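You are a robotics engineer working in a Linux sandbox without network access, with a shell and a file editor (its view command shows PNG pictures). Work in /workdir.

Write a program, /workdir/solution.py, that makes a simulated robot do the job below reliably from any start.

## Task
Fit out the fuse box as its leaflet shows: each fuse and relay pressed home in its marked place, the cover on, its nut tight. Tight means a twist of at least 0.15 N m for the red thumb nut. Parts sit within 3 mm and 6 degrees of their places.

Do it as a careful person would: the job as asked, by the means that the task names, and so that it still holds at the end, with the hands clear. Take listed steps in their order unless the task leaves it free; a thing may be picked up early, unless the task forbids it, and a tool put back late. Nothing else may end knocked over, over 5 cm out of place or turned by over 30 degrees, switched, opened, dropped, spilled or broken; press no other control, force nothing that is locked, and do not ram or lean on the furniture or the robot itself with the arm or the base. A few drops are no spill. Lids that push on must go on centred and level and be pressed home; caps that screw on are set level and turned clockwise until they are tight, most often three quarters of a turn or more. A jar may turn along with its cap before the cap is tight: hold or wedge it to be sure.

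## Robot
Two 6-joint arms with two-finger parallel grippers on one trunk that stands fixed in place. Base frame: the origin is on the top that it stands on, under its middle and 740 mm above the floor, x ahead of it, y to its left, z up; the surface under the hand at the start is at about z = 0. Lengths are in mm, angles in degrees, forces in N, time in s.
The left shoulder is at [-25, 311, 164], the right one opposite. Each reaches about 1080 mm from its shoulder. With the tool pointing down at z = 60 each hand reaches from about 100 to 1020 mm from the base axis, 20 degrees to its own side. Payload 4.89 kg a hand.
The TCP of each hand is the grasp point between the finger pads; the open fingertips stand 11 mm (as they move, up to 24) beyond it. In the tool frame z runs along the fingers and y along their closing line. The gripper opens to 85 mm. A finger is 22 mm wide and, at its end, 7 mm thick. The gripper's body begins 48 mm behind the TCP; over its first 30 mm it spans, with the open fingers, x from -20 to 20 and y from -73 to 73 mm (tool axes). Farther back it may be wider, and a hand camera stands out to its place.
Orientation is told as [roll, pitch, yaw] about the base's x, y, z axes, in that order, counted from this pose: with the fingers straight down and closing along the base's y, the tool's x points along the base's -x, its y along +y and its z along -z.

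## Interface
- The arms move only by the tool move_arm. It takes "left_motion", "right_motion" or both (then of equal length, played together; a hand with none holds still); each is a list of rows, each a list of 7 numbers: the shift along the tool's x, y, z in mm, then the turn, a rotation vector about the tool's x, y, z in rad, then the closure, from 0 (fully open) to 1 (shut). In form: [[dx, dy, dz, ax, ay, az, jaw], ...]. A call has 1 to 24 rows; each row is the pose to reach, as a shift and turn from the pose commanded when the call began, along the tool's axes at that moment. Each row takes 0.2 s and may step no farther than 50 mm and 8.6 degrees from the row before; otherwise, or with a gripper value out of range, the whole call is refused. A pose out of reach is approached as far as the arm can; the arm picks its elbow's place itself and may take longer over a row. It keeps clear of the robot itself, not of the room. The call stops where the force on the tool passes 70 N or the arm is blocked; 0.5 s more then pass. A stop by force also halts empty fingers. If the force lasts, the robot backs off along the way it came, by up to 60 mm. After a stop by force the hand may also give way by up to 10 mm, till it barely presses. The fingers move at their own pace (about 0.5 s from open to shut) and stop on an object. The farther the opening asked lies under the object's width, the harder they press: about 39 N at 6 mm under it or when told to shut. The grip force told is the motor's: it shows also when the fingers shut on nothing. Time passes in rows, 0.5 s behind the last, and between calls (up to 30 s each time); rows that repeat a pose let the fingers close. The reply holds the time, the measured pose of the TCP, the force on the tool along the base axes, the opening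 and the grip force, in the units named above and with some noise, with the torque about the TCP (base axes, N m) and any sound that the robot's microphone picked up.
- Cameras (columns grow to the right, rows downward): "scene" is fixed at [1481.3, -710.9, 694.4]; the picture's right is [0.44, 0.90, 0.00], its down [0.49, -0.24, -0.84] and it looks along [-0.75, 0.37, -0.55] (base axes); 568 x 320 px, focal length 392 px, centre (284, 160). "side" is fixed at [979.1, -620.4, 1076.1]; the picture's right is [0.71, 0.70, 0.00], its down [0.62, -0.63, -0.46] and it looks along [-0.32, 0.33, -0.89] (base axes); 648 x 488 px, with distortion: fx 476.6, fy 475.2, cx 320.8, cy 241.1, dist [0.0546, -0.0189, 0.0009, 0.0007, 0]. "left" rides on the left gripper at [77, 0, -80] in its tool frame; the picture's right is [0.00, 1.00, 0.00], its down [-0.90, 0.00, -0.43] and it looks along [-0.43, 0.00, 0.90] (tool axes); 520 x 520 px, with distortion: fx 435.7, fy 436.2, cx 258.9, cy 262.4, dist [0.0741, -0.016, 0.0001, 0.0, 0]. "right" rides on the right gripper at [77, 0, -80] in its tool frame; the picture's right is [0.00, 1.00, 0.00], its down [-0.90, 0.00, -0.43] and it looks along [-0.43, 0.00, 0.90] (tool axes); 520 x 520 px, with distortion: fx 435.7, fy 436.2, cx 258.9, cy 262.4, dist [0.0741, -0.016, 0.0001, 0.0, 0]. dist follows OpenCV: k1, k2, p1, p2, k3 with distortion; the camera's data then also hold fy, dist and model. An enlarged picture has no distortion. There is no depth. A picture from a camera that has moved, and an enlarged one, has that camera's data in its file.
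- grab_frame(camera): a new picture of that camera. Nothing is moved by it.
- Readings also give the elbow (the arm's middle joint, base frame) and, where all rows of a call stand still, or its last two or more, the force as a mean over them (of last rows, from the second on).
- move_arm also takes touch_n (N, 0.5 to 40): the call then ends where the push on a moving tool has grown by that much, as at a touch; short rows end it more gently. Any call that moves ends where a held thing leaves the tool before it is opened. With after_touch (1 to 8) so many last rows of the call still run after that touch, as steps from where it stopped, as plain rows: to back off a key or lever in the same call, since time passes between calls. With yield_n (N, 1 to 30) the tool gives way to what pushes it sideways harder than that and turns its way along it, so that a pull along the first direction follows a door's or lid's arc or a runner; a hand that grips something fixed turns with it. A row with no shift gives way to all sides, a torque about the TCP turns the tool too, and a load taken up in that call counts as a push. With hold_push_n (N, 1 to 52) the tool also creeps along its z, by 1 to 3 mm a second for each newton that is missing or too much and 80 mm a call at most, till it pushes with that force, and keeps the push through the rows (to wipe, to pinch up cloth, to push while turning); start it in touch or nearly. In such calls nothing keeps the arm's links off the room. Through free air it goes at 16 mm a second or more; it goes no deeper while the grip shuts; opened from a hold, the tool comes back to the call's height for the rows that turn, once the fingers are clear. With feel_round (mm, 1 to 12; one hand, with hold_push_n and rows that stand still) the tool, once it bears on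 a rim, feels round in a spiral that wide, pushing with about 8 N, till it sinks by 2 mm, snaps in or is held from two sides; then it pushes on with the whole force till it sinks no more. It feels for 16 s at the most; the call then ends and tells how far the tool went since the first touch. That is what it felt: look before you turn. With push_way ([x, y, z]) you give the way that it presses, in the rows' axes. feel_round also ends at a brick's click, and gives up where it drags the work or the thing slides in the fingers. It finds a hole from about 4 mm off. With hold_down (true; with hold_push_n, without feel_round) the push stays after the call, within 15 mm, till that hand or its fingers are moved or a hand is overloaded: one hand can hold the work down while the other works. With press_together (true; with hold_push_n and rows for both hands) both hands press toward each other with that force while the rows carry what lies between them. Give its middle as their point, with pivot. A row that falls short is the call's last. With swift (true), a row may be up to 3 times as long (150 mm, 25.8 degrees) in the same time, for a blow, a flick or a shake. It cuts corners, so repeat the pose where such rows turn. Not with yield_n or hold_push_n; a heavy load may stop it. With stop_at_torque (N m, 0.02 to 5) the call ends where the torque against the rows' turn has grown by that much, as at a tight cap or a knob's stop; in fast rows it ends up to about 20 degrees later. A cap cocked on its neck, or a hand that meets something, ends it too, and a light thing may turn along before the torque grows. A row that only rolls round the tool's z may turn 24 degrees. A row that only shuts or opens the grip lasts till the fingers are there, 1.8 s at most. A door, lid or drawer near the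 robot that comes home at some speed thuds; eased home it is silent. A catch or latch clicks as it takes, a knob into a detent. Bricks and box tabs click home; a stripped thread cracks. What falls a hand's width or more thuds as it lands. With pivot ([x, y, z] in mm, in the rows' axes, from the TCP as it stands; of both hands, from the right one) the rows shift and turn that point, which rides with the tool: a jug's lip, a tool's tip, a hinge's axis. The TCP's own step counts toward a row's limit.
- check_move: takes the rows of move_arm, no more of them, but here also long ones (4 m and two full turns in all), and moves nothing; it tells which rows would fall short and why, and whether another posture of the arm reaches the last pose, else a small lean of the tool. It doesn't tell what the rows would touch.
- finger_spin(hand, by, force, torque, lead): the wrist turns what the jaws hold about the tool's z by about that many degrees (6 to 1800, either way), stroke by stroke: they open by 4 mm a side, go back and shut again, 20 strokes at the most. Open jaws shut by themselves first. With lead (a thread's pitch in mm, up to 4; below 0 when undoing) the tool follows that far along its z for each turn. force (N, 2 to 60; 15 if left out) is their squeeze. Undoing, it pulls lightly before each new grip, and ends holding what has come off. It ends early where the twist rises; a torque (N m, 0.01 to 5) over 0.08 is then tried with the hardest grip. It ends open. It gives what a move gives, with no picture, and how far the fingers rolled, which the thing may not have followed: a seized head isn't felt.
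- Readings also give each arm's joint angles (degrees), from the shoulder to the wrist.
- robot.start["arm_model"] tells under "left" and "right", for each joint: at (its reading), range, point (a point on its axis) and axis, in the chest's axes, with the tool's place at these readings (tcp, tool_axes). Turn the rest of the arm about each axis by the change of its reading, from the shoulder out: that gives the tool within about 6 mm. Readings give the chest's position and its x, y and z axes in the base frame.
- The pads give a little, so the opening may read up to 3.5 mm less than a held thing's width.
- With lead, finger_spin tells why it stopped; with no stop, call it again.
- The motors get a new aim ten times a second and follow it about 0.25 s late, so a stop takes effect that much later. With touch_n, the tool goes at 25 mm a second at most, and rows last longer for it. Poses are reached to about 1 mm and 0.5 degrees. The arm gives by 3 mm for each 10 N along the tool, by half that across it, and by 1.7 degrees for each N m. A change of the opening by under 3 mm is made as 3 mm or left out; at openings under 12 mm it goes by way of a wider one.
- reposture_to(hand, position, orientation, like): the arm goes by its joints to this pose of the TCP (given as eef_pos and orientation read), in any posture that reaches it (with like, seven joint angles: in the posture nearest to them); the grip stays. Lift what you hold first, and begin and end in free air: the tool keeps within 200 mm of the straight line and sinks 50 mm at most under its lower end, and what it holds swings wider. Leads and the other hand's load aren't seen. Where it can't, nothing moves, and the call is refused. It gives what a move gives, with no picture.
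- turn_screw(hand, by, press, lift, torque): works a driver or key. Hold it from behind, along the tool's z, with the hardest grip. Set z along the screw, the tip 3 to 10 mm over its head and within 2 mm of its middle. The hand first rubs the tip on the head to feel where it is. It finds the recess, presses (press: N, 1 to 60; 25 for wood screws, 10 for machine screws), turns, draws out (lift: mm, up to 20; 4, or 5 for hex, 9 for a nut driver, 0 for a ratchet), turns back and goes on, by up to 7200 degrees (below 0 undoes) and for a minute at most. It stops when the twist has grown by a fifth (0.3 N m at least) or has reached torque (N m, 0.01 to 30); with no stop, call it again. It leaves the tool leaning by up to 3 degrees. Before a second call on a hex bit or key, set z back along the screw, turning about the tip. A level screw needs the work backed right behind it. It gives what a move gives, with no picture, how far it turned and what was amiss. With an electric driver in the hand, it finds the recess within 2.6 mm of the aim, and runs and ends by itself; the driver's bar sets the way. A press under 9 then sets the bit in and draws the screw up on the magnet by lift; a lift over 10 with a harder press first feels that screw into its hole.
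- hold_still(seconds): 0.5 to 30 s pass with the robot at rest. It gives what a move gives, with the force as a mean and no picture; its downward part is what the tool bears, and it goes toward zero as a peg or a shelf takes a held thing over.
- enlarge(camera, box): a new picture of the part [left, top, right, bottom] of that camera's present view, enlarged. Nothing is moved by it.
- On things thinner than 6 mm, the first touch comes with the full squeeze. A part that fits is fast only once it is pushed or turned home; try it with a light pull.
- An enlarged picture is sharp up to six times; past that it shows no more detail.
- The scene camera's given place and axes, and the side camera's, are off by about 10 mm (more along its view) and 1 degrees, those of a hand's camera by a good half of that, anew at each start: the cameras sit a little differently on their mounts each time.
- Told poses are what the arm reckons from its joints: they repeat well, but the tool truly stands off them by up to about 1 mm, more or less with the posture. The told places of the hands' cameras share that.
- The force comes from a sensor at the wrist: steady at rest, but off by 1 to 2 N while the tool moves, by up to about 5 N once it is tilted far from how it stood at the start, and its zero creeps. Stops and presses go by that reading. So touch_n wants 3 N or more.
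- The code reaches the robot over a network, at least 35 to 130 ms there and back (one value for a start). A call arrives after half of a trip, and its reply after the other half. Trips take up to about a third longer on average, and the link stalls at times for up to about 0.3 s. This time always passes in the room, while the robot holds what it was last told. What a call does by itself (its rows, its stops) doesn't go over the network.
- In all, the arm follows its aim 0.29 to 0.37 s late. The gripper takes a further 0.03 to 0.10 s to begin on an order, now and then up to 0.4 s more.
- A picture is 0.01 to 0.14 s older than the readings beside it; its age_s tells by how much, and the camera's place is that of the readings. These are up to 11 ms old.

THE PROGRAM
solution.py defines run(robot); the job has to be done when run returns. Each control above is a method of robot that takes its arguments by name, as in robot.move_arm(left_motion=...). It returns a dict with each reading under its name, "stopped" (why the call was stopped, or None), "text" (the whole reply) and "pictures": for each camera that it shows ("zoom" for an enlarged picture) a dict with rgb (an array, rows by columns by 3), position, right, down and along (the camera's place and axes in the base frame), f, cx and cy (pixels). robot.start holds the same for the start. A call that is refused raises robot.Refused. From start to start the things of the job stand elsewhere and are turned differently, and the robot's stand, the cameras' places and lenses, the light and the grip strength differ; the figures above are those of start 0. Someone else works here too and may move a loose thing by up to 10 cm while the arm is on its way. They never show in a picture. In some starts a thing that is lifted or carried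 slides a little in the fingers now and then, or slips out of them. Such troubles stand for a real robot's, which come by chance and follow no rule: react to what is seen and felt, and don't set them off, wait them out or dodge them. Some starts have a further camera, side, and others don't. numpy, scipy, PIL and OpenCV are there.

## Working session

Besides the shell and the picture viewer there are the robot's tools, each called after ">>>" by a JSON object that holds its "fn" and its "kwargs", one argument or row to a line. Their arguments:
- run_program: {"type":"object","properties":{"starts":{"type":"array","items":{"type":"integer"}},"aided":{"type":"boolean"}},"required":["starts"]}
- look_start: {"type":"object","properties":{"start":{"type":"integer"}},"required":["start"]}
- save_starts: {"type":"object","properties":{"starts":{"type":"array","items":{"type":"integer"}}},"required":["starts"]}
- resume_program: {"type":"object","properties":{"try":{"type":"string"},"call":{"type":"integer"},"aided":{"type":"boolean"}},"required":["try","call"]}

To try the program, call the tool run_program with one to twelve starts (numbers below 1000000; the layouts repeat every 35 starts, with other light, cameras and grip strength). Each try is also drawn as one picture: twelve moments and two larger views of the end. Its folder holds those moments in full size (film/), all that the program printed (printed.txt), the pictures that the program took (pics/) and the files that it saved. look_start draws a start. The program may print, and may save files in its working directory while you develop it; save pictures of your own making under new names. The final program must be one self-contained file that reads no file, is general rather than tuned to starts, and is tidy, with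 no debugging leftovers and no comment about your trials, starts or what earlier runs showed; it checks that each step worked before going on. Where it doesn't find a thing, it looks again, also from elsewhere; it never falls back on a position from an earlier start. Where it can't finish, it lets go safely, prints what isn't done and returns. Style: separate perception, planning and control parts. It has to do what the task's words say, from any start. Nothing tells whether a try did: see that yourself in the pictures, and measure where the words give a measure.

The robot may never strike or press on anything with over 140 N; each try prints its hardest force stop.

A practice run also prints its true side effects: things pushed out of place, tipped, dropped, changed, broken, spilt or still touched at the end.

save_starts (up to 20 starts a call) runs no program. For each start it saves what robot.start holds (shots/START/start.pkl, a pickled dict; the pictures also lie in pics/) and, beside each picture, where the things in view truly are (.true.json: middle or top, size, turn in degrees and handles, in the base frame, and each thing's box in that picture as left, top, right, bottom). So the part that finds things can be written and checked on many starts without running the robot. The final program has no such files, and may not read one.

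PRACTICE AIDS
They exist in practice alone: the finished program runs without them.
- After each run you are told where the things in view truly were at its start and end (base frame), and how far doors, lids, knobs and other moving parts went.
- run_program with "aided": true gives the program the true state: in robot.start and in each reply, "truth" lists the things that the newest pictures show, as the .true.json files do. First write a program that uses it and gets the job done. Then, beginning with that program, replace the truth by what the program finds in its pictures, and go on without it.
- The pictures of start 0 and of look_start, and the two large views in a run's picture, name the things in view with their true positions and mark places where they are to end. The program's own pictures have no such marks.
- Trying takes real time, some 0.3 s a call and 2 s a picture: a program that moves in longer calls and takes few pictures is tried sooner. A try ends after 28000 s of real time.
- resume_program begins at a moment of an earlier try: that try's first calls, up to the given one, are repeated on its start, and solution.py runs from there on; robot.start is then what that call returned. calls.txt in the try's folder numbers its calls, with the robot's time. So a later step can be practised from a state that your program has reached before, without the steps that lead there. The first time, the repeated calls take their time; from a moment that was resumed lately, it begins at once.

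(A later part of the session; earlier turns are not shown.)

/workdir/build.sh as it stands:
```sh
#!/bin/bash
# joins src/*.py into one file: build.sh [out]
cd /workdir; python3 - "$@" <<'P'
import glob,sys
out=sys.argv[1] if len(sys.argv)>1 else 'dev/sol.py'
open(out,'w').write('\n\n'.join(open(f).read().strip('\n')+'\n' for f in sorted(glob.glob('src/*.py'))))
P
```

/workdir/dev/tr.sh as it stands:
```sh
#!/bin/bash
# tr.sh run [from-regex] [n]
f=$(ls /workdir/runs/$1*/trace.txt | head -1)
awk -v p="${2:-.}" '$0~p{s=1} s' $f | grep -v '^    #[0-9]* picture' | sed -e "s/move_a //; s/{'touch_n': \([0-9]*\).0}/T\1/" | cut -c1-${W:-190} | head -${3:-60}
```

```bash
cd /workdir && cat src/f_bench.py src/g_routes.py src/h_grasps.py
```

```text
# ======================================================================
# Perception: what is known about the bench
# ======================================================================


class Bench:
    """Where everything is believed to be."""

    def __init__(self):
        self.fixtures = {}            # the poses of the "block" and the "stand"
        self.scenery = []             # solids of things that have no part in the job
        self.outline = None           # of the table's top
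        self.places = {}              # poses of the parts that lie about, by name
        self.seated = []              # parts that are home
        self.doubted = set()          # fixtures that may not be where they are believed to be
        self.empty_grips = []         # points at which the fingers didn't find what the pictures showed

    def doubt_at(self, point):
        """How much less a sighting counts far from the block, or where one has proved false."""
        remote = ramp(norm(point - self.fixtures["block"][:3, 3]), 450, 550)
        return 0.25 * remote + 0.15 * sum(norm(point - other) < 8 for other in self.empty_grips)

    def sockets(self, part):
        """The poses in which a part can stand in a fixture's slots, or on the stud."""
        return ([self.fixtures["stand"] @ place for place in RACKS[part.kind]]
                + [raised(self.fixtures["block"] @ other.seat, height) for other in PARTS
                   if other.kind == part.kind and other not in self.seated for height in PROUD[part.kind]])

    def loose_solids(self, without=None):
        return [solid for part in PARTS if part is not without and part.name in self.places
                for solid in part.shape.at(self.places[part.name])]

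    def block_solids(self, without=None):
        block = self.fixtures["block"]
        return BLOCK.at(block) + [solid for part in self.seated if part is not without
                                  for solid in part.shape.at(block @ part.seat) if solid.stuff != "neutral"]

    def solids(self, without=None):
        """Everything that is in the way, but for one part."""
        stand = STAND.at(self.fixtures["stand"]) if "stand" in self.fixtures else []
        block = self.block_solids(without) if "block" in self.fixtures else []
        return [TABLE] + self.scenery + stand + block + self.loose_solids(without)
# ======================================================================
# Planning: the arm, the room it needs, and routes
# ======================================================================

SHOULDER = np.array([60.0, -420.0, 164.0])
UPPER_ARM, FOREARM, SIDE_STEP, WRIST_STEP, HAND_LENGTH = 425.0, 392.0, 134.0, 100.0, 242.0
FULL_STRETCH = 811.0              # from the shoulder to the wrist, with the elbow still a little bent
ROW_SHIFT, ROW_TURN = 36.0, 7.5   # the longest steps of a route
PASSING_ROOM = 13.0               # clearance kept while travelling


class Posture:
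    """The right arm's posture, elbow up, for a stack of tool poses."""

    def __init__(self, tools):
        wrist = tools[:, :3, 3] - HAND_LENGTH * tools[:, :3, 2] - SHOULDER
        radius = np.maximum(norm(wrist[:, :2], axis=1), SIDE_STEP)
        swing = np.degrees(np.arctan2(wrist[:, 1], wrist[:, 0]) - np.arcsin(SIDE_STEP / radius))
        self.plane = pose(SHOULDER, turn(swing[:, None] * Z))
        local = inv(self.plane) @ tools
        pitch, bend, roll = Rotation.from_matrix(local[:, :3, :3] @ DOWNWARD).as_euler("YXZ", degrees=True).T
        self.angles = np.c_[swing, pitch, bend, roll]
        link = turn(pitch[:, None] * Y)
        self.wrist = pose((local[:, :3, 3] - HAND_LENGTH * local[:, :3, 2] - WRIST_STEP * link[:, :, 0]) * (1, 0, 1), link)
        self.stretch = norm(self.wrist[:, :3, 3], axis=1)
        self.possible = ((self.stretch < FULL_STRETCH) & (radius > 280) & (abs(pitch) < 75)
                         & (bend > -50) & (bend < 72) & (abs(roll) < 170))

    @staticmethod
    def tool_axes(angles):
        return turn(angles[:, :1] * Z) @ Rotation.from_euler("YXZ", angles[:, 1:], degrees=True).as_matrix() @ DOWNWARD

    def links(self):
        """Boxes round the upper arm, the forearm and the wrist; each frame is a stack."""
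        place, stretch = self.wrist[:, :3, 3], np.minimum(self.stretch, FULL_STRETCH)
        slope = np.arctan2(place[:, 2], place[:, 0]) + np.arccos(
            np.clip((UPPER_ARM ** 2 + stretch ** 2 - FOREARM ** 2) / (2 * UPPER_ARM * stretch), -1, 1))
        upper = pose(axes=turn(-np.degrees(slope)[:, None] * Y))
        elbow = UPPER_ARM * upper[:, :3, 0]
        along = unit(place - elbow)
        fore = pose(elbow, np.stack([along, np.broadcast_to(Y, along.shape), np.cross(along, Y)], -1))
        boxes = [(upper, box((0, UPPER_ARM + 55), (70, 200), around(0, 115))),
                 (fore, box((-55, FOREARM + 42), (-55, 70), around(0, 92))),
                 (self.wrist, box((-62, 60), (70, SIDE_STEP + 44), around(0, 88)))]
        return [solid._replace(frame=self.plane @ frame @ solid.frame) for frame, solid in boxes]


def hand_solids(gap):
    """Boxes round the whole hand in the tool's frame, its bulkier parts with room to spare."""
    tip = fingertip(gap)
    knee = np.array([0, np.interp(gap, [0, 40, 85], [55.5, 60.5, 62]), -64 - 0.28 * gap])
    reach = np.array([0, gap / 2 + 25.5, tip - 51]) - knee
    link = box(around(0, 34), around(0, 15), (-6, norm(reach) + 6))
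    link = link._replace(frame=pose(knee, turn(X, -np.degrees(np.arctan2(reach[1], reach[2])))) @ link.frame)
    return finger_solids(gap) + [
        link, link._replace(frame=flat_pose(0, 0, 180) @ link.frame),               # outer links
        box(around(0, 34), around(0, 2 * knee[1]), (-94, knee[2])),                 # their drivers
        box(around(0, 41), around(0, gap + 26), (-80, tip - 42)),                   # inner links
        box(around(0, 80), around(0, 84), (-108, -75)),                             # palm
        box((35, 106), around(0, 44), (-122, -74)),                                 # camera
        box((-72, -35), around(0, 50), (-124, -74)),                                # counterweight
        box(around(0, 88), around(0, 54), (-310, -108)), box(around(0, 54), around(0, 88), (-310, -108))]


def separation(frames, first_half, second_half):
    """Gaps between pairs of boxes (separating axes); `frames` place the second box in the first one's frame."""
    axes, place, size = frames[:, :3, :3], frames[:, :3, 3], abs(frames[:, :3, :3])
    first = abs(place) - first_half - np.einsum("nij,nj->ni", size, second_half)
    second = abs(np.einsum("ni,nij->nj", place, axes)) - second_half - np.einsum("ni,nij->nj", first_half, size)
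    a, b = [1, 2, 0], [2, 0, 1]
    edges = (abs(place[:, b, None] * axes[:, a] - place[:, a, None] * axes[:, b])
             - first_half[:, a, None] * size[:, b] - first_half[:, b, None] * size[:, a]
             - second_half[:, None, a] * size[:, :, b] - second_half[:, None, b] * size[:, :, a])
    edges = np.where(size < 0.999, edges / np.sqrt(np.maximum(1 - size ** 2, 1e-6)), -np.inf)
    return np.max([first.max(1), second.max(1), edges.max((1, 2))], axis=0)


class Room:
    """Tells how much room the arm has among some solids, and finds routes between them."""

    def __init__(self, solids):
        self.solids = Solids(solids)

    def gaps(self, movers, enough):
        """For boxes whose frames are stacks: the least gap in each pose, and how crowded it is in all."""
        count = len(movers[0].frame)
        least, crowding = np.full(count, enough), np.zeros(count)
        for mover in movers:
            centres = apply(self.solids.inverse, mover.frame[:, :3, 3])
            rough = norm(np.maximum(abs(centres) - self.solids.half, 0), axis=-1) - norm(mover.half)
            solid, index = np.nonzero(rough < enough)
            gaps = separation(self.solids.inverse[solid] @ mover.frame[index], self.solids.half[solid, 0],
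                              np.broadcast_to(mover.half, (len(index), 3)))
            np.minimum.at(least, index, gaps)
            np.add.at(crowding, index, np.square(np.maximum(1 - gaps / enough, 0)))
        return least, crowding

    def clearance(self, tools, gap, load=(), enough=8.0):
        """The least gap (very low where the arm can't take the pose) and a cost of being cramped, for each pose."""
        posture = Posture(tools)
        least, crowding = self.gaps(carried(tools, hand_solids(gap) + list(load)) + posture.links(), enough)
        return np.where(posture.possible, least, -99.0), crowding + np.square(np.maximum(posture.stretch - 780, 0) / 25)

    def way_out(self, tool, gap, load):
        """The nearest pose, turned as the tool is, from which there is room to travel; None if there is none."""
        ways = lattice([-1, 0, 1], [-1, 0, 1], [0, 1])
        shifts = np.concatenate([length * ways for length in (20, 45, 80)])
        shifts = shifts[np.argsort(norm(shifts * (1, 1, 0.5), axis=1), kind="stable")]
        sweeps = pose(np.linspace(0, 1, 7)[:, None, None] * shifts).reshape(-1, 4, 4) @ tool
        gaps = self.clearance(sweeps, gap, load, PASSING_ROOM + 2)[0].reshape(7, -1)
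        usable = (gaps[-1] >= PASSING_ROOM + 2) & (gaps[1:].min(0) >= np.minimum(gaps[0], 3) - 0.5)
        return pose(shifts[usable.argmax()]) @ tool if usable.any() else None

    def route(self, start, end, gap, load=()):
        """Legs from one tool pose to another: out, up, across, down and in, as low as is safe. None if there is no way."""
        def room_on(leg):
            steady = np.all(abs(np.diff(Posture(leg).angles, axis=0)) < 30)
            return self.clearance(leg, gap, load, PASSING_ROOM)[0] if steady else np.array([-99])

        direct = glide(start, end, 3)
        if max(difference(start, end)) < 20 and room_on(direct).min() > min(room_on(direct[[0, 0]]).min() - 0.5, 1.5):
            return [glide(start, end)]
        leave, arrive = self.way_out(start, gap, load), self.way_out(end, gap, load)
        if leave is None or arrive is None:
            return None
        for detour, level in itertools.product((None, 0, -90), np.arange(min(leave[2, 3], arrive[2, 3]), 420, 30.0)):
            first, last = (within_reach(raised(tool, max(level - tool[2, 3], 0))) for tool in (leave, arrive))
            corners = [first, last]
            if detour is not None:
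                corners = [first, pose(detour * Y) @ first, pose(detour * Y) @ last, last]
                corners.insert(2, tool_pose((*(corners[1] + corners[2])[:2, 3] / 2, level + 40), (0, 0, 0)))
            corners = [leave] + [within_reach(corner) for corner in corners] + [arrive]
            if all(room_on(glide(a, b, 2)).min() >= PASSING_ROOM for a, b in zip(corners, corners[1:])):
                corners = [start] + corners + [end]
                return [glide(a, b) for a, b in zip(corners, corners[1:]) if max(difference(a, b)) > 0.1]
        return None


def within_reach(tool):
    """The pose, drawn back toward the shoulder as far as it has to be."""
    for _ in range(40):
        posture = Posture(tool[None])
        if posture.stretch[0] < FULL_STRETCH:
            break
        tool = pose((FULL_STRETCH - 4 - posture.stretch[0]) * posture.plane[0, :3, 0]) @ tool
    return tool


def glide(start, end, least=1):
    """Poses from start to end, the TCP on a straight line and the wrist's joints turning evenly."""
    first, last = Posture(np.array([start, end])).angles
    count = max(norm(end[:3, 3] - start[:3, 3]) / ROW_SHIFT, least)
    while True:
        shares = np.linspace(0, 1, int(np.ceil(count)) + 1)[:, None]
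        axes = Rotation.from_matrix(Posture.tool_axes(first + shares * (last - first)))
        steepest = np.degrees((axes[:-1].inv() * axes[1:]).magnitude().max())
        if steepest <= ROW_TURN:
            return pose(start[:3, 3] + shares * (end - start)[:3, 3], axes.as_matrix())
        count = np.ceil(count) * steepest / ROW_TURN


def look_poses(room, point, distance, gap, load):
    """Tool poses from which the hand camera has a free view of a point, the roomiest first."""
    angles = lattice([-25, 0, 25], [-35, -20, 0, 20], np.arange(-180, 180, 30))
    axes = Rotation.from_euler("YXZ", angles[:, [1, 0, 2]], degrees=True).as_matrix() @ DOWNWARD
    eyes = point - distance * axes @ CAMERA_AXIS
    tools = pose(eyes - axes @ CAMERA_PLACE, axes)
    least, crowding = room.clearance(tools, gap, load, 30.0)
    steepness = -(axes @ CAMERA_AXIS)[:, 2]
    usable = (least > PASSING_ROOM + 3) & (steepness > 0.65) & (room.solids.first_hit(eyes, np.tile(point + 10 * Z, (len(eyes), 1))) > 0.94)
    return tools[usable], eyes[usable], (crowding + 3 * (1 - steepness))[usable]


def wrist_travel(tool, tools):
    """How far the wrist's joints turn between one pose and each of some others, in degrees."""
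    return abs(Posture(tools).angles - Posture(tool[None]).angles).max(1)
# ======================================================================
# Planning: grasps, and where to take a part next
# ======================================================================

PAD_WIDTH, PAD_LENGTH = 22.0, 38.0
PLAY = 7.5                        # how much wider than a part the fingers open
PICK_HOVER = 60.0                 # height over a grasp from which the part gets a last look
SEAT, UPRIGHT, FLAT = 0, 1, 2     # kinds of goal, best first: home, ready to be taken from above, or merely in the open
SLOT_DROP = 2.5                   # a fuse may be let go this far over its rest in the stand

# A part's place in a fixture's frame, the height to come from, the tool's greatest lean, and whether it is one of the stand's slots.
Goal = namedtuple("Goal", "rank fixture place hover lean in_slot", defaults=[False])


class Hold(namedtuple("Hold", "part tool width")):
    """A way to hold a part: the tool's pose in the part's frame, and the width between the pads."""

    def load(self):
        return self.part.shape.at(inv(self.tool))


def grasps(part, frame):
    """Tool poses that pinch the part's body, with the widths between the pads and the grips' qualities."""
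    body = part.shape.at(frame)[0]
    axes, centre = body.frame[:3, :3], body.frame[:3, 3]
    normals = [turn(Z, angle) @ X for angle in np.arange(0, 360, 15 if body.round else 90)]
    trials = lattice(np.arange(-45, 46, 7.5), [1.8, 4, 6.5, 9], np.arange(-18, 19, 1.5))
    lean, rise, shift = np.radians(trials[:, :1]), trials[:, 1:2], trials[:, 2:]
    tools, widths, qualities = [], [], []
    for normal in normals + [Z, -Z] * (part.kind == "nut"):
        closing = axes @ normal
        if abs(closing[2]) > 0.6:
            continue
        up = Z if normal[2] == 0 else X
        across = np.cross(up, normal)
        width = 2 * (body.half[0] if body.round and normal[2] == 0 else abs(body.half @ normal))
        breadth = 3.0 if body.round and normal[2] == 0 else abs(body.half @ across)
        face = lattice(cells(breadth, 1.0), cells(body.half @ up, 1.0)) @ np.array([across, up]) @ axes.T
        down = unit(closing * closing[2] - Z)
        sideways = np.cross(closing, down)
        z, x = np.cos(lean) * down + np.sin(lean) * sideways, np.cos(lean) * sideways - np.sin(lean) * down
        tips = shift * sideways + ((face @ down).max() + 0.5 - rise - abs(np.sin(lean)) * PAD_WIDTH / 2) * down
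        depth, aside = (np.sum(tips * way, axis=1, keepdims=True) - way @ face.T for way in (z, x))
        touched = (depth > 0) & (depth < PAD_LENGTH) & (abs(aside) < PAD_WIDTH / 2)
        area = touched.sum(1)
        offset = abs(touched @ (face @ sideways)) / np.maximum(area, 1)
        if body.round and normal[2] == 0:
            offset += abs(np.where(lean == 0, shift, 0)[:, 0]) / 2
        good = (area > 28) & (offset < (0.4 if body.round else 7.0))
        places = centre + tips - fingertip(width) * z
        tools.append(pose(places, np.stack([x, np.broadcast_to(closing, x.shape), z], -1))[good])
        widths.append(np.full(good.sum(), width))
        depth_wanted = 0.15 * rise[:, 0] if body.round else 0        # the knob and the nut are low
        qualities.append((np.log(np.minimum(area / len(face), 0.5) + 0.01) - 0.15 * offset - depth_wanted - lean[:, 0] ** 2 / 2)[good])
    return np.concatenate(tools), np.concatenate(widths), np.concatenate(qualities)


def goals(part):
    """Every place to which the part may be taken."""
    flips = [flat_pose(0, 0, yaw) for yaw in (0, 180)]
    turns = [flat_pose(0, 0, yaw) for yaw in np.arange(0, 360, 30)]
    open_top = [pose((x, y, STAND_TOP)) for x, y in ((-25, -95), (-25, 0), (-25, 92))]
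    if part.kind == "cover":
        return ([Goal(SEAT, "block", part.seat @ flip, 98, 47) for flip in flips]
                + [Goal(UPRIGHT, "stand", flat_pose(0, y, 90, STAND_TOP) @ flip, 40, 47) for y in (-25, 0) for flip in flips])
    if part.kind == "nut":
        return ([Goal(SEAT, "block", part.seat @ way, 45, 4) for way in turns]
                + [Goal(UPRIGHT, "stand", spot @ way, 40, 70) for spot in open_top for way in turns])
    lying = [Goal(FLAT, "stand", spot @ way @ pose((10, 0, height), axes) @ flip, 40, 55)
             for spot in open_top for way in turns[::3] for axes, height in RESTS[part.kind][:1] for flip in flips]
    if part.kind == "fuse":
        upright = [Goal(UPRIGHT, "stand", pose(slot, turn(Z, 90)) @ flip, 48, 70, True)
                   for slot in STAND_SLOTS.points for flip in flips]
    else:
        upright = [Goal(UPRIGHT, "stand", raised(spot, 11) @ way, 40, 70) for spot in open_top for way in turns[::3]]
    return [Goal(SEAT, "block", part.seat @ flip, 52, 25) for flip in flips] + upright + lying


def spread_costs(costs, toil):
    """For each cell of a grid, the least cost of going to some cell, through cells of the given toil, and stopping there."""
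    for _ in range(2 * len(costs)):
        padded = np.pad(costs, 1, constant_values=np.inf)
        costs = np.min([costs] + [padded[1 + a:, 1 + b:][:len(costs), :len(costs)] + np.hypot(a, b) * toil
                                  for a in (-1, 0, 1) for b in (-1, 0, 1) if a or b], axis=0)
    return costs


class Planner:
    """Chooses grasps and goals for one part among the things on the bench."""

    def __init__(self, bench, part):
        self.bench, self.part = bench, part
        self.room = Room(bench.solids(part))

    def costs_at(self, tools, widths, hover, slack=0.0):
        """The cost of going down to each pose from above with the fingers round the part; infinite if it can't be done."""
        costs = np.zeros(len(tools))
        for height, shut in ((0, False), (0, True), (hover / 2, False), (hover, False)):
            for width in np.unique(widths):
                chosen = np.flatnonzero((widths == width) & np.isfinite(costs))
                if len(chosen):
                    least, crowding = self.room.clearance(raised(tools[chosen], height), width if shut else width + PLAY)
                    costs[chosen] += np.where(least + slack > (0.8 if height == 0 else 2.0), 0 if shut else crowding / 4, np.inf)
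        return costs

    def costs_of_goal(self, goal, holds, widths):
        """The cost of reaching a goal with each hold (the tool's pose in the part's frame)."""
        frame = self.bench.fixtures[goal.fixture] @ goal.place
        costs = np.full(len(holds), np.inf)
        if goal.rank != SEAT and not self.is_free(frame):
            return costs
        tools = raised(frame, SLOT_DROP * goal.in_slot) @ holds
        lean = angle_between(tools[:, :3, 2], -Z)
        chosen = lean < goal.lean
        if goal.rank == SEAT and self.part.kind == "nut":
            chosen &= norm(holds[:, :2, 3], axis=1) < 1.5
        if chosen.any():
            costs[chosen] = self.costs_at(tools[chosen], widths[chosen], goal.hover)
        costs += 3 * np.maximum(0.6 + (tools[:, :3, :3] @ CAMERA_AXIS)[:, 2], 0)          # a flat view shows little
        costs += ramp(depth_within(self.bench.outline, frame[None, :3, 3])[0], 160, 60)     # what slips near the edge may be lost
        if goal.rank == SEAT:
            costs += lean / 20 + (2.0 * abs(holds[:, 1, 1]) if self.part.kind in ("fuse", "relay") else 0)
        return costs

    def cost_of_goal(self, goal, hold):
        return self.costs_of_goal(goal, hold.tool[None], np.array([hold.width]))[0]

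    def can_grasp(self, hold):
        grasp = self.bench.places[self.part.name] @ hold.tool
        return np.isfinite(self.costs_at(grasp[None], np.array([hold.width]), PICK_HOVER, 1.8)[0])

    def is_free(self, frame):
        """Whether the part, put down there, is well clear of the other loose parts."""
        others = Room(self.bench.loose_solids(self.part))
        return others.gaps(self.part.shape.at(frame[None]), 22.0)[0][0] >= 22

    def hover_over(self, goal, hold):
        return raised(self.bench.fixtures[goal.fixture] @ goal.place @ hold.tool, goal.hover)

    def can_carry(self, tool, hold, goal):
        return self.room.route(tool, self.hover_over(goal, hold), hold.width, hold.load()) is not None

    def choose_grasp(self, tool, ranks, shunned=()):
        """The best grasp for the best kind of goal that can be reached; None if there is none."""
        frame = self.bench.places[self.part.name]
        tools, widths, qualities = grasps(self.part, frame)
        costs = self.costs_at(tools, widths, PICK_HOVER) - qualities + wrist_travel(tool, tools) / 200
        for failed in shunned:
            costs += 1.5 * (angle_between(tools[:, :3, :3].swapaxes(1, 2), failed[:3, :3].T).max(1) < 12)
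        order = np.argsort(costs)[:np.isfinite(costs).sum()]
        tools, widths, costs = tools[order], widths[order], costs[order]
        holds = inv(frame) @ tools
        for rank in ranks if len(tools) else ():
            options = [goal for goal in goals(self.part) if goal.rank == rank]
            totals = np.array([costs + self.costs_of_goal(goal, holds, widths) for goal in options]).reshape(-1, len(tools))
            for best in np.argsort(totals, axis=None)[:min(np.isfinite(totals).sum(), 12)]:
                goal, index = options[best // len(tools)], best % len(tools)
                hold = Hold(self.part, holds[index], widths[index])
                if self.can_carry(raised(tools[index], PICK_HOVER), hold, goal):
                    return hold
        return None

    def choose_goal(self, tool, hold, ranks):
        """The best goal for a part that is in the hand."""
        options = [goal for goal in goals(self.part) if goal.rank in ranks]
        costs = np.array([100 * goal.rank + self.cost_of_goal(goal, hold) for goal in options])
        costs += [wrist_travel(tool, self.hover_over(goal, hold)[None])[0] / 200 for goal in options]
        likely = [options[index] for index in np.argsort(costs)[:min(np.isfinite(costs).sum(), 12)]]
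        return next((goal for goal in likely if self.can_carry(tool, hold, goal)), None)

    def costs_after(self, shifts):
        """How hard the part would be to take up after each shift over the table."""
        frame = self.bench.places[self.part.name]
        tools, widths, qualities = grasps(self.part, frame)
        sample = np.argsort(-qualities)[:len(tools) * 2 // 3:max(len(tools) // 200, 1)]
        onward = [self.costs_of_goal(goal, inv(frame) @ tools[sample], widths[sample]) for goal in goals(self.part)]
        sample = sample[np.isfinite(onward).any(0)]
        trials = (pose(shifts)[:, None] @ tools[sample]).reshape(-1, 4, 4)
        costs = self.costs_at(trials, np.tile(widths[sample], len(shifts)), PICK_HOVER).reshape(len(shifts), len(sample))
        return np.sort(np.c_[costs - qualities[sample], np.full((len(shifts), 4), np.inf)], axis=1)[:, 3]

    def choose_slide(self):
        """The first leg of the easiest way over the table to where the part can be taken up; None if there is none."""
        frame, shape = self.bench.places[self.part.name], self.part.shape
        if self.part.kind == "fuse" and frame[2, 2] > 0.7:
            return None
        step, count = 6.0, 22
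        shifts = step * lattice(*[np.arange(-count, count + 1)] * 2, [0])
        here, lengths = len(shifts) // 2, norm(shifts, axis=1)
        frames = pose(shifts + 1.5 * Z) @ frame
        gaps, middles = self.room.gaps(shape.at(frames), 4.0)[0], shape.middle_at(frames)
        depths, levels = depth_within(self.bench.outline, middles), self.room.solids.height(middles)
        free = (gaps > min(gaps[here], 0) - 1.5) & (depths > min(depths[here], 12) - 1) & (abs(levels - levels[here]) < 6)
        toil = np.where(free, (1 + 3 * ramp(gaps, 3, -2)) / 60, np.inf)          # the cost of each mm
        stops = free & (lengths > 0) & ((lengths < 20) | np.all(shifts % np.where(lengths < 50, 12, 24)[:, None] == 0, axis=1))
        to_go = np.full(len(shifts), np.inf)
        to_go[stops] = self.costs_after(shifts[stops])
        to_go = spread_costs(to_go.reshape(2 * count + 1, -1), step * toil.reshape(2 * count + 1, -1)).ravel()
        passed = here + np.int32(np.round(np.linspace(0, 1, 30)[:, None, None] * shifts / step) @ (2 * count + 1, 1, 0))
        costs = np.where(lengths > 0, to_go + 0.9 * toil[passed].mean(0) * (lengths + 1e-9), np.inf)
        for index in np.argsort(costs)[:min(np.isfinite(costs).sum(), 20)]:
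            tool = self.pressing_pose(frame, shifts[index])
            if tool is not None:
                return tool, shifts[index]
        return None

    def spinning_pose(self):
        """The tool's pose for running the nut down: upright over it, the fingertips just clear of the cover's knob."""
        place = (*self.bench.places[self.part.name][:2, 3], KNOB_TOP + 4 + fingertip(NUT_WIDTH))
        swing = Posture(tool_pose(place, (0, 0, 0))[None]).angles[:, :1]
        return pose(place, Posture.tool_axes(np.c_[swing, 0, 0, 45])[0])

    def pressing_pose(self, frame, shift):
        """The tool's pose with its shut fingertips on top of the part, such that it can move by `shift`."""
        body = self.part.shape.at(frame)[0]
        top = body.frame[:3, 3] + Z * min(body.half / np.maximum(abs(body.frame[2, :3]), 1e-6))
        angles = lattice(np.arange(-45, 31, 15), np.arange(-30, 46, 15), np.arange(-180, 180, 30))
        axes = Rotation.from_euler("YXZ", angles, degrees=True).as_matrix() @ DOWNWARD
        corners = lattice([-PAD_WIDTH / 2, PAD_WIDTH / 2], [-7, 7], [fingertip(0)]) @ axes.swapaxes(1, 2)
        lowest = corners[..., 2:] < corners[..., 2:].min(1, keepdims=True) + 0.1
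        tools = pose(top - (corners * lowest).sum(1) / lowest.sum(1), axes)
        costs = angle_between(axes[:, :, 2], -Z) / 20
        for offset in (0 * shift, shift / 2, shift, PICK_HOVER * Z, shift + PICK_HOVER * Z):
            least, crowding = self.room.clearance(pose(offset) @ tools, 0.0)
            costs += np.where(least > 2, crowding, np.inf)
        return tools[costs.argmin()] if np.isfinite(costs.min()) else None
```

```bash
cd /workdir && cat dev/lb.py dev/r10.py dev/ed.py; dev/tr.sh 023_start14 "" 30
```

```text
import sys,pickle,os,time
os.environ['OMP_NUM_THREADS']='1';os.environ['OPENBLAS_NUM_THREADS']='1'
_f='/tmp/sol_%d.py'%os.getpid(); os.system('cd /workdir; ./build.sh '+_f)
exec(compile(open(_f).read(),_f,'exec'))
np.set_printoptions(suppress=True,precision=2,linewidth=200)
PN={p.name:p for p in PARTS}
TN={p.name:{'fuse':'large '+p.name,'relay':p.name,'cover':'clear fuse cover','nut':'red thumb nut'}[p.kind] for p in PARTS}
def load(run):
    import glob
    d=pickle.load(open(glob.glob('/workdir/runs/%s*/log.pkl'%run)[0],'rb')); return d['log'],d['events']
def camera_of(ev):
    c=Camera(); c.error=ev['state']['error']; c.white=ev['state']['white']; return c
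def bench_of(ev):
    s=ev['state']; b=Bench(); b.fixtures=dict(s['fixtures']); b.scenery=[Solid(*o) for o in s['scenery']]; b.outline=s['outline']; b.places=dict(s['places']); b.seated=[PN[n] for n in s['seated']]; return b
def view_of(log,i,cam): return View(log[i]["pic"],log[i]["tool"],log[i]["gap"],cam,[Solid(*o) for o in log[i].get("load",[])])
def draw(view,items,point=None,size=70,out=520,base=None):
    img=view.rgb if base is None else base
    if point is None: o=np.zeros(2); k=out/view.size[0]
    else:
        c=view.project(point[None])[0]; h=size/2*view.scale(point); o=c-h; k=out/(2*h)
    M=np.array([[k,0,-o[0]*k],[0,k,-o[1]*k]]); im=cv2.warpAffine(img,M,(out,out),flags=cv2.INTER_CUBIC)
    for solids,col in items:
        for s in solids:
            if s.round:
                a=np.linspace(0,2*np.pi,40)
                for z in(-1,1):
                    P=apply(s.frame,np.c_[np.cos(a),np.sin(a),0*a+z]*s.half); p=(view.project(P)-o)*k
                    cv2.polylines(im,[np.int32(p*16)],False,col,1,cv2.LINE_AA,4)
                continue
            C=lattice(*[(-1,1)]*3); p=(view.project(apply(s.frame,C*s.half))-o)*k
            for i in range(8):
                for j in range(i):
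                    if abs(C[i]-C[j]).sum()==2: cv2.line(im,tuple(np.int32(np.clip(p[i],-3000,3000)*16).tolist()),tuple(np.int32(np.clip(p[j],-3000,3000)*16).tolist()),col,1,cv2.LINE_AA,4)
    return im
def save(ims,cols=3,name='/workdir/v/t.png'):
    ims=list(ims); 
    while len(ims)%cols: ims.append(np.zeros_like(ims[0]))
    cv2.imwrite(name,np.vstack([np.hstack(ims[i:i+cols]) for i in range(0,len(ims),cols)])[...,::-1])
def grey(a): return np.uint8(np.clip(a,0,1)*255)[...,None].repeat(3,2)
def views_from_pics(run,cam,gap=85.3):
    import glob,json
    from PIL import Image
    V=[]
    for f in sorted(glob.glob('/workdir/runs/%s/pics/*_right.png'%run)):
        if '/000_' in f: continue
        p=json.load(open(f[:-4]+'.json')); p['rgb']=np.array(Image.open(f).convert('RGB'))
        C=pose(p['position'],np.array([p['right'],p['down'],p['along']]).T)
        M=pose(CAMERA_PLACE,np.array([Y,np.cross(Y,unit(CAMERA_AXIS)),unit(CAMERA_AXIS)]).T*[1,-1,1])
        if np.linalg.det(M[:3,:3])<0: M[:3,1]*=-1
        V.append(View(p,C@inv(M),gap,cam))
    return V
def surveys(pattern='0'):
    import glob
    for d in sorted(glob.glob('/workdir/runs/%s*'%pattern)):
        name=d.split('/')[-1]; cam=Camera()
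        if name.startswith('008'):
            if not os.path.exists(d+'/log.pkl'): continue
            L=pickle.load(open(d+'/log.pkl','rb')); V=[View(l['pic'],pose(l['p'],l['R']),l['gap'],cam) for l in L['log'][:8]]
            T={x['name']:x for x in (L['truth'] if isinstance(L['truth'],list) else L['truth'].values())}
        elif name=='020_start2': V=views_from_pics(name,cam)[:9]; T={}
        elif name>='020' and os.path.exists(d+'/log.pkl'):
            log,E=load(name); V=[view_of(log,i,cam) for i in range(9)]; T=E[0]['truth']
        else: continue
        yield name,V,cam,T
exec(open('/workdir/dev/lb.py').read())
log,E=load('022_start6')
for i in [int(a) for a in sys.argv[1:]] or [i for i,e in enumerate(E) if e['kind']=='grasp' and e['part']=='yellow fuse'][::4]:
    e=E[i]; B=bench_of(e); p=PN[e['part']]; out=[]; t=time.time()
    for k in range(5):
        P=Planner(B,p); h=P.choose_grasp(e['state']['aim'],RANKS)
        if h: out.append('grasp'); break
        s=P.choose_slide(); out.append(s and s[1][:2])
        if s is None: break
        B.places[p.name]=pose(s[1])@B.places[p.name]
    F=bench_of(e).places[p.name]; print(i,p.shape.middle_at(F).round(),F[:3,2].round(1),out,'%.1fs'%(time.time()-t))
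def sub(f,*pairs):
    f='/workdir/'+f; s=open(f).read()
    for a,b in zip(pairs[::2],pairs[1::2]):
        assert s.count(a)==1,(f,a,s.count(a)); s=s.replace(a,b)
    open(f,'w').write(s)
def cut(f,start,end,new):
    f='/workdir/'+f; s=open(f).read(); a=s.index(start); b=s.index(end,a) if end else len(s)
    open(f,'w').write(s[:a]+new+s[b:])
    #1 {} [615.2, -505.0, 295.3] [0.0, 0.0, 0.0] F [0.2, 0.1, 0.1] gap 85.2 
  found blue fuse 1.62 [ 517.1 -243.4    4.7] err [-1.   1.4  0.5] yaw -0.7 tilt 88.5/88
  found green fuse 1.62 [ 491.8 -313.9    4.7] err [-0.3  0.8  0.5] yaw -0.3 tilt 88.5/88
  found thumb nut 1.58 [1101.4 -429.9    8.5] err [-0.6  1.1 -0.5] yaw 30.9 tilt 0.0/0
  found white fuse 1.54 [ 876.7 -377.2    4.7] err [-0.8  0.6  0.5] yaw -0.2 tilt 88.5/88
  found red fuse 1.50 [ 935.1 -414.4    4.7] err [-0.8  0.7  0.5] yaw -0.6 tilt 88.5/88
  found orange fuse 1.31 [ 521.7 -438.4    4.7] err [0.2 1.6 0.5] yaw -1.1 tilt 88.5/88
  found cover 1.28 [1084.2 -286.5   61. ] err [-0.8  0.5 -0.5] yaw -1.8 tilt 0.0/0
  found black relay 1.27 [ 785.7 -380.8   14. ] err [-0.5  0.8  0. ] yaw -0.3 tilt 90.0/90
  found yellow fuse 1.26 [ 708.  -166.2    4.7] err [-1.   1.3  0.5] yaw 1.6 tilt 88.5/88
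  found grey relay 1.21 [ 739.3 -444.4   14. ] err [-0.   0.7  0. ] yaw 0.3 tilt 90.0/90
  find e0 35s missing []
survey 38s cam [-2.4  4.9  2.9  0.3  0.3 -0.2] block [ 866.7 -220.1] 0.54 ([867.0, -221.0], 1.0) stand [ 646.9 -314. ] -0.02 ([648.0, -315.0], 0.0) scenery [(array([520.,  36.]), -90, array(
== yellow fuse
 grasp e2 ('lean 15', array([21.8,  0. ,  8.7]), 29.0) 0.6s
  refit e3 1.31 moved 2.9/1.5 err [1.5 2.5 0.5] yaw 0.1 tilt 88.5/88
 goal e4 (2, array([-35. ,   0. ,  22.4])) 0.2s
  slots due 4 seen (4, 1.6)
  check e5 True stand [ 646.9 -314. ] -0.02 ([648.0, -315.0], 0.0)
    #33 T4 [620.8, -314.0, 44.5] [-0.3, -15.0, 0.0] F [-0.6, -0.1, 1.8] gap 28.8 the force
  touch at -0.0 [0.1 0. ]
 grasp e6 ('lean 45', array([20.4, -0. , 23.1]), 29.0) 0.3s
  refit e7 1.44 moved 0.8/0.4 err [1.3 0.4 0.5] yaw 0.4 tilt 88.5/88
 goal e8 (1, array([ 26.5, 100. ,  18. ])) 0.2s
  slots due 1 seen None
  check e9 True stand [ 646.9 -314. ] -0.02 ([648.0, -315.0], 0.0)
    #50 T4 [673.6, -234.8, 42.6] [0.0, -43.8, 90.2] F [-0.2, -0.8, 4.1] gap 28.8 the force
  touch at +1.5 [ 0.2 -0.3]
 grasp e10 ('lean 0', array([ 0. ,  0. , 29.9]), 9.2) 0.7s
  refit e11 1.06 moved 2.3/0.6 err [1.5 1.  0. ] yaw 0.6 tilt 0.0/0
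```

```bash
cd /workdir && dev/tr.sh 023_start10 "== white" 150 | cut -c1-170
```

```text
== white fuse
 grasp e46 ('lean 7', array([23.1,  0. , 10.1]), 29.0) 0.5s
  refit e47 1.39 moved 1.7/0.2 err [1.3 1.7 0.5] yaw -0.1 tilt 88.5/88
 goal e48 (2, array([-25. ,  82. ,  22.4])) 0.1s
  slots due 3 seen (3, 2.4)
  check e49 True stand [ 647.9 -314. ] -0.06 ([648.0, -314.0], 0.0)
    #234 T4 [623.3, -222.9, 45.4] [0.0, -7.5, 89.9] F [-1.3, -0.4, 0.7] gap 28.8 the force
  touch at +0.5 [ 0.3 -0.1]
 grasp e50 ('lean 0', array([21.8,  0. , 11.6]), 29.0) 0.6s
  refit e51 1.52 moved 0.6/0.1 err [0.4 2.4 0.5] yaw 0.1 tilt 88.5/88
 goal e52 (2, array([-25. ,  82. ,  22.4])) 0.1s
  slots due 3 seen (3, 2.1)
  check e53 True stand [ 647.9 -314. ] -0.06 ([648.0, -314.0], 0.0)
      SLID #247 [ 8.2  0.2 22.2] -> [ 8.2  0.8 25. ] at [622.9, -221.8, 85.0] t 460.4
    #250 T4 [623.1, -221.5, 46.9] [0.2, 0.1, 89.9] F [-1.3, 0.1, 0.6] gap 28.8 the force
  touch at +2.2 [ 0.1 -0.1]
 grasp e54 ('lean 0', array([21.8,  0. , 11.6]), 29.0) 0.6s
  refit e55 1.50 moved 1.4/0.3 err [0.4 2.7 0.5] yaw 0.7 tilt 88.5/88
 goal e56 (2, array([-25. ,  82. ,  22.4])) 0.1s
  slots due 3 seen (3, 2.3)
  check e57 True stand [ 647.9 -314. ] -0.06 ([648.0, -314.0], 0.0)
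    #266 T4 [622.7, -220.7, 44.6] [-0.4, -0.1, 89.9] F [-1.4, 0.3, 0.0] gap 29.2 the force
  touch at -0.1 [-0.3 -0.1]
 grasp e58 ('lean 0', array([21.8,  0. , 11.6]), 29.0) 0.6s
  refit e59 1.52 moved 0.4/0.2 err [0.9 2.7 0.5] yaw -0.2 tilt 88.5/88
 goal e60 (2, array([-25. ,  82. ,  22.4])) 0.1s
  slots due 3 seen (3, 2.5)
  check e61 True stand [ 647.9 -314. ] -0.06 ([648.0, -314.0], 0.0)
    #282 T4 [623.2, -221.0, 44.7] [0.3, 0.1, 89.9] F [-1.5, 0.9, 0.9] gap 28.8 the force
  touch at +0.1 [ 0.2 -0.2]
 grasp e62 ('lean 0', array([21.8,  0. , 11.6]), 29.0) 0.6s
  refit e63 1.53 moved 0.5/0.0 err [0.4 2.8 0.5] yaw -0.1 tilt 88.5/88
 goal e64 (2, array([-25. ,  82. ,  22.4])) 0.1s
  slots due 3 seen (3, 2.3)
  check e65 True stand [ 647.9 -314. ] -0.06 ([648.0, -314.0], 0.0)
    #298 T4 [622.4, -220.7, 44.5] [0.0, -0.3, 89.9] F [-0.6, 0.0, 0.1] gap 28.8 the force
  touch at -0.1 [-0.6  0.1]
 grasp e66 ('lean 0', array([21.8,  0. , 11.6]), 29.0) 0.7s
  refit e67 1.53 moved 0.1/0.1 err [0.9 2.1 0.5] yaw -0.2 tilt 88.5/88
 goal e68 (2, array([-25. ,  82. ,  22.4])) 0.1s
  slots due 3 seen (3, 2.4)
  check e69 True stand [ 647.9 -314. ] -0.06 ([648.0, -314.0], 0.0)
    #314 T4 [623.2, -221.1, 44.7] [-0.2, 0.3, 89.9] F [-0.9, 0.0, 0.2] gap 28.8 the force
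  touch at +0.0 [ 0.2 -0.1]
 grasp e70 ('lean 0', array([21.8,  0. , 11.6]), 29.0) 0.6s
  refit e71 1.52 moved 0.2/0.2 err [0.1 3.2 0.5] yaw 0.2 tilt 88.5/88
 goal e72 (2, array([-25. ,  82. ,  22.4])) 0.1s
  slots due 3 seen (3, 2.1)
  check e73 True stand [ 647.9 -314. ] -0.06 ([648.0, -314.0], 0.0)
    #330 T4 [623.1, -221.2, 44.6] [0.2, 0.1, 90.4] F [-1.3, -0.3, 0.0] gap 28.8 the force
  touch at +0.1 [ 0.1 -0.1]
 grasp e74 ('lean 0', array([21.8,  0. , 11.6]), 29.0) 0.6s
  refit e75 1.53 moved 0.7/0.5 err [0.4 2.4 0.5] yaw 0.4 tilt 88.5/88
 goal e76 (2, array([-25. ,  82. ,  22.4])) 0.1s
      SLID #341 [ 8.5  0.7 22.3] -> [24.1 -0.6 62.9] at [622.4, -221.1, 85.0] t 597.6
    #341 {} [622.4, -221.1, 85.0] [-0.1, -0.2, 89.8] F [-0.5, 0.1, 0.0] gap 0.0 the held thing left the tool; the comman
  !! SETBACK it slipped out of the fingers
  found white fuse 1.33 [ 623.6 -238.8   22.7] err [0.6 0.2 0.5] yaw -0.1 tilt 88.5/88
  find e77 1s missing []
 grasp e78 ('lean 0', array([21.8,  0. , 11.6]), 29.0) 0.7s
  refit e79 1.42 moved 2.3/0.1 err [-1.5 -0.6  0.5] yaw -0.2 tilt 88.5/88
 goal e80 (2, array([-25. , -10. ,  22.4])) 0.1s
  slots due 2 seen (3, 1.8)
  check e81 True stand [ 647.9 -314. ] -0.06 ([648.0, -314.0], 0.0)
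    #360 T4 [622.6, -313.1, 44.6] [0.1, 0.0, -90.3] F [-0.9, -0.2, 0.2] gap 28.8 the force
  touch at +0.2 [-0.3 -0.2]
 grasp e82 ('lean 0', array([21.8,  0. , 11.6]), 29.0) 0.9s
  refit e83 1.42 moved 2.1/0.1 err [-1.2 -1.2  0.5] yaw -0.0 tilt 88.5/88
 goal e84 (2, array([-25. , -10. ,  22.4])) 0.1s
  slots due 2 seen (3, 1.7)
  check e85 True stand [ 647.9 -314. ] -0.06 ([648.0, -314.0], 0.0)
    #376 T4 [623.0, -312.3, 44.1] [-0.1, 0.0, -89.8] F [-1.0, 0.4, 0.0] gap 28.8 the force
  touch at -0.6 [0.1 0.3]
 grasp e86 ('lean 0', array([21.8,  0. , 11.6]), 29.0) 0.9s
  refit e87 1.43 moved 1.9/0.6 err [-0.9 -0.3  0.5] yaw 0.6 tilt 88.5/88
 goal e88 (2, array([-25. , -10. ,  22.4])) 0.2s
  slots due 2 seen (3, 1.8)
  check e89 True stand [ 647.9 -314. ] -0.06 ([648.0, -314.0], 0.0)
    #392 T4 [622.7, -313.4, 44.5] [0.0, 0.0, -89.8] F [-1.1, 0.0, 0.2] gap 29.2 the force
  touch at +0.1 [-0.2 -0.2]
 grasp e90 ('lean 0', array([21.8,  0. , 11.6]), 29.0) 1.0s
  refit e91 1.41 moved 2.5/0.0 err [-1.  -0.6  0.5] yaw -0.0 tilt 88.5/88
 goal e92 (2, array([-25. , -10. ,  22.4])) 0.1s
  slots due 2 seen (3, 1.7)
  check e93 True stand [ 647.9 -314. ] -0.06 ([648.0, -314.0], 0.0)
    #408 T4 [623.0, -313.1, 44.4] [0.0, 0.0, -90.3] F [-1.3, 0.1, -0.4] gap 29.2 the force
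  touch at -0.2 [ 0.1 -0. ]
 grasp e94 ('lean 0', array([21.8,  0. , 11.6]), 29.0) 0.9s
  refit e95 1.43 moved 1.3/0.2 err [-1.5 -1.1  0.5] yaw 0.7 tilt 88.5/88
 goal e96 (2, array([-25. , -10. ,  22.4])) 0.1s
  slots due 2 seen (3, 1.9)
  check e97 True stand [ 647.9 -314. ] -0.06 ([648.0, -314.0], 0.0)
    #424 T4 [623.1, -312.7, 44.8] [0.0, 0.0, -90.3] F [-1.6, 0.9, -0.3] gap 29.2 the force
  touch at +0.0 [0.2 0.1]
 grasp e98 ('lean 0', array([21.8,  0. , 11.6]), 29.0) 0.9s
  refit e99 1.43 moved 1.6/0.2 err [-1.7 -1.4  0.5] yaw 0.7 tilt 88.5/88
 goal e100 (2, array([-25. , -10. ,  22.4])) 0.1s
  slots due 2 seen (3, 1.8)
  check e101 True stand [ 647.9 -314. ] -0.06 ([648.0, -314.0], 0.0)
    #440 T4 [623.0, -312.7, 44.3] [-0.1, 0.0, -89.8] F [-1.7, -0.1, -0.1] gap 29.2 the force
  touch at -0.1 [0.1 0.1]
 grasp e102 ('lean 0', array([21.8,  0. , 11.6]), 29.0) 1.0s
  refit e103 1.43 moved 2.1/0.7 err [-1.1 -1.   0.5] yaw 0.7 tilt 88.5/88
      TRUTH #450 large white fuse [622.0, -318.0, 22.0] -90.0 -> [620.0, -319.0, 22.0] -103.0 88 tcp [621.1, -313.0, 44.7] t 760.5
 goal e104 (2, array([-25. , -10. ,  22.4])) 0.1s
  slots due 2 seen (3, 1.9)
  check e105 True stand [ 647.9 -314. ] -0.06 ([648.0, -314.0], 0.0)
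    #458 T4 [623.1, -313.4, 44.6] [0.1, 0.0, -89.9] F [-1.3, -0.3, 0.3] gap 29.2 the force
  touch at -0.1 [ 0.2 -0.4]
      TRUTH #460 large white fuse [622.0, -319.0, 23.0] -103.0 -> [622.0, -319.0, 22.0] -90.0 88 tcp [622.9, -313.4, 45.6] t 774.2
 grasp e106 ('lean 0', array([21.8,  0. , 11.6]), 29.0) 0.9s
  refit e107 1.41 moved 2.2/0.3 err [-0.8 -1.3  0.5] yaw 0.2 tilt 88.5/88
 goal e108 (2, array([-25. , -10. ,  22.4])) 0.1s
  slots due 2 seen (3, 1.7)
  check e109 True stand [ 647.9 -314. ] -0.06 ([648.0, -314.0], 0.0)
    #474 T4 [622.6, -312.2, 44.5] [0.1, 0.0, -90.4] F [-1.6, 0.2, 0.3] gap 28.8 the force
  touch at +0.2 [-0.3  0.5]
 grasp e110 ('lean 0', array([21.8,  0. , 11.6]), 29.0) 0.9s
  refit e111 1.41 moved 2.2/0.2 err [-1.3 -1.2  0.5] yaw 0.7 tilt 88.5/88
      TRUTH #482 large white fuse [622.0, -318.0, 22.0] -91.0 -> [620.0, -319.0, 22.0] -104.0 88 tcp [621.0, -313.7, 44.4] t 806.4
 goal e112 (2, array([-25. , -10. ,  22.4])) 0.1s
  slots due 2 seen (3, 1.9)
  check e113 True stand [ 647.9 -314. ] -0.06 ([648.0, -314.0], 0.0)
    #490 T4 [623.4, -313.7, 44.1] [0.1, 0.0, -89.9] F [-1.1, -0.2, 0.5] gap 29.2 the force
  touch at -0.3 [ 0.5 -0.3]
      TRUTH #492 large white fuse [623.0, -319.0, 23.0] -104.0 -> [623.0, -319.0, 22.0] -90.0 88 tcp [623.1, -313.6, 45.1] t 820.4
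 grasp e114 ('lean 0', array([21.8,  0. , 11.6]), 29.0) 1.0s
  refit e115 1.42 moved 2.2/0.3 err [-1.9 -1.3  0.5] yaw 0.2 tilt 88.5/88
      TRUTH #498 large white fuse [623.0, -319.0, 22.0] -90.0 -> [620.0, -320.0, 22.0] -90.0 88 tcp [620.9, -314.3, 44.8] t 829.8
 goal e116 (2, array([-25. , -10. ,  22.4])) 0.1s
  slots due 2 seen (3, 1.9)
  check e117 True stand [ 647.9 -314. ] -0.06 ([648.0, -314.0], 0.0)
    #506 T4 [622.7, -312.7, 44.6] [-0.2, 0.0, -89.9] F [-1.5, -0.5, 0.2] gap 29.2 the force
  touch at -0.2 [-0.2  0.2]
 grasp e118 ('lean 0', array([21.8,  0. , 11.6]), 29.0) 1.0s
  refit e119 1.42 moved 1.9/0.1 err [-1.  -1.2  0.5] yaw 0.0 tilt 88.5/88
 goal e120 (2, array([-25. , -10. ,  22.4])) 0.1s
  slots due 2 seen (3, 1.9)
  check e121 True stand [ 647.9 -314. ] -0.06 ([648.0, -314.0], 0.0)
    #522 T4 [622.9, -313.5, 44.7] [0.0, 0.0, -90.3] F [-1.1, -0.1, 0.4] gap 29.2 the force
  touch at +0.2 [ 0.  -0.4]
 grasp e122 ('lean 0', array([21.8,  0. , 11.6]), 29.0) 1.1s
  refit e123 1.42 moved 1.9/0.1 err [-1.  -0.5  0.5] yaw 1.0 tilt 88.5/88
  PUT BACK
    #533 T4 [620.5, -312.1, 44.6] [0.0, 0.0, -89.8] F [-0.9, -0.1, 1.0] gap 29.2 the force
  => False 24s [620.0, -318.0, 22.0]
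== black relay
 grasp e124 ('lean 38', array([17.4,  0. , 19.4]), 27.8) 0.5s
  refit e125 1.48 moved 2.2/0.4 err [ 0.9 -1.1  0. ] yaw 0.6 tilt 90.0/90
 goal e126 (1, array([-25.,   0.,  29.])) 0.2s
```

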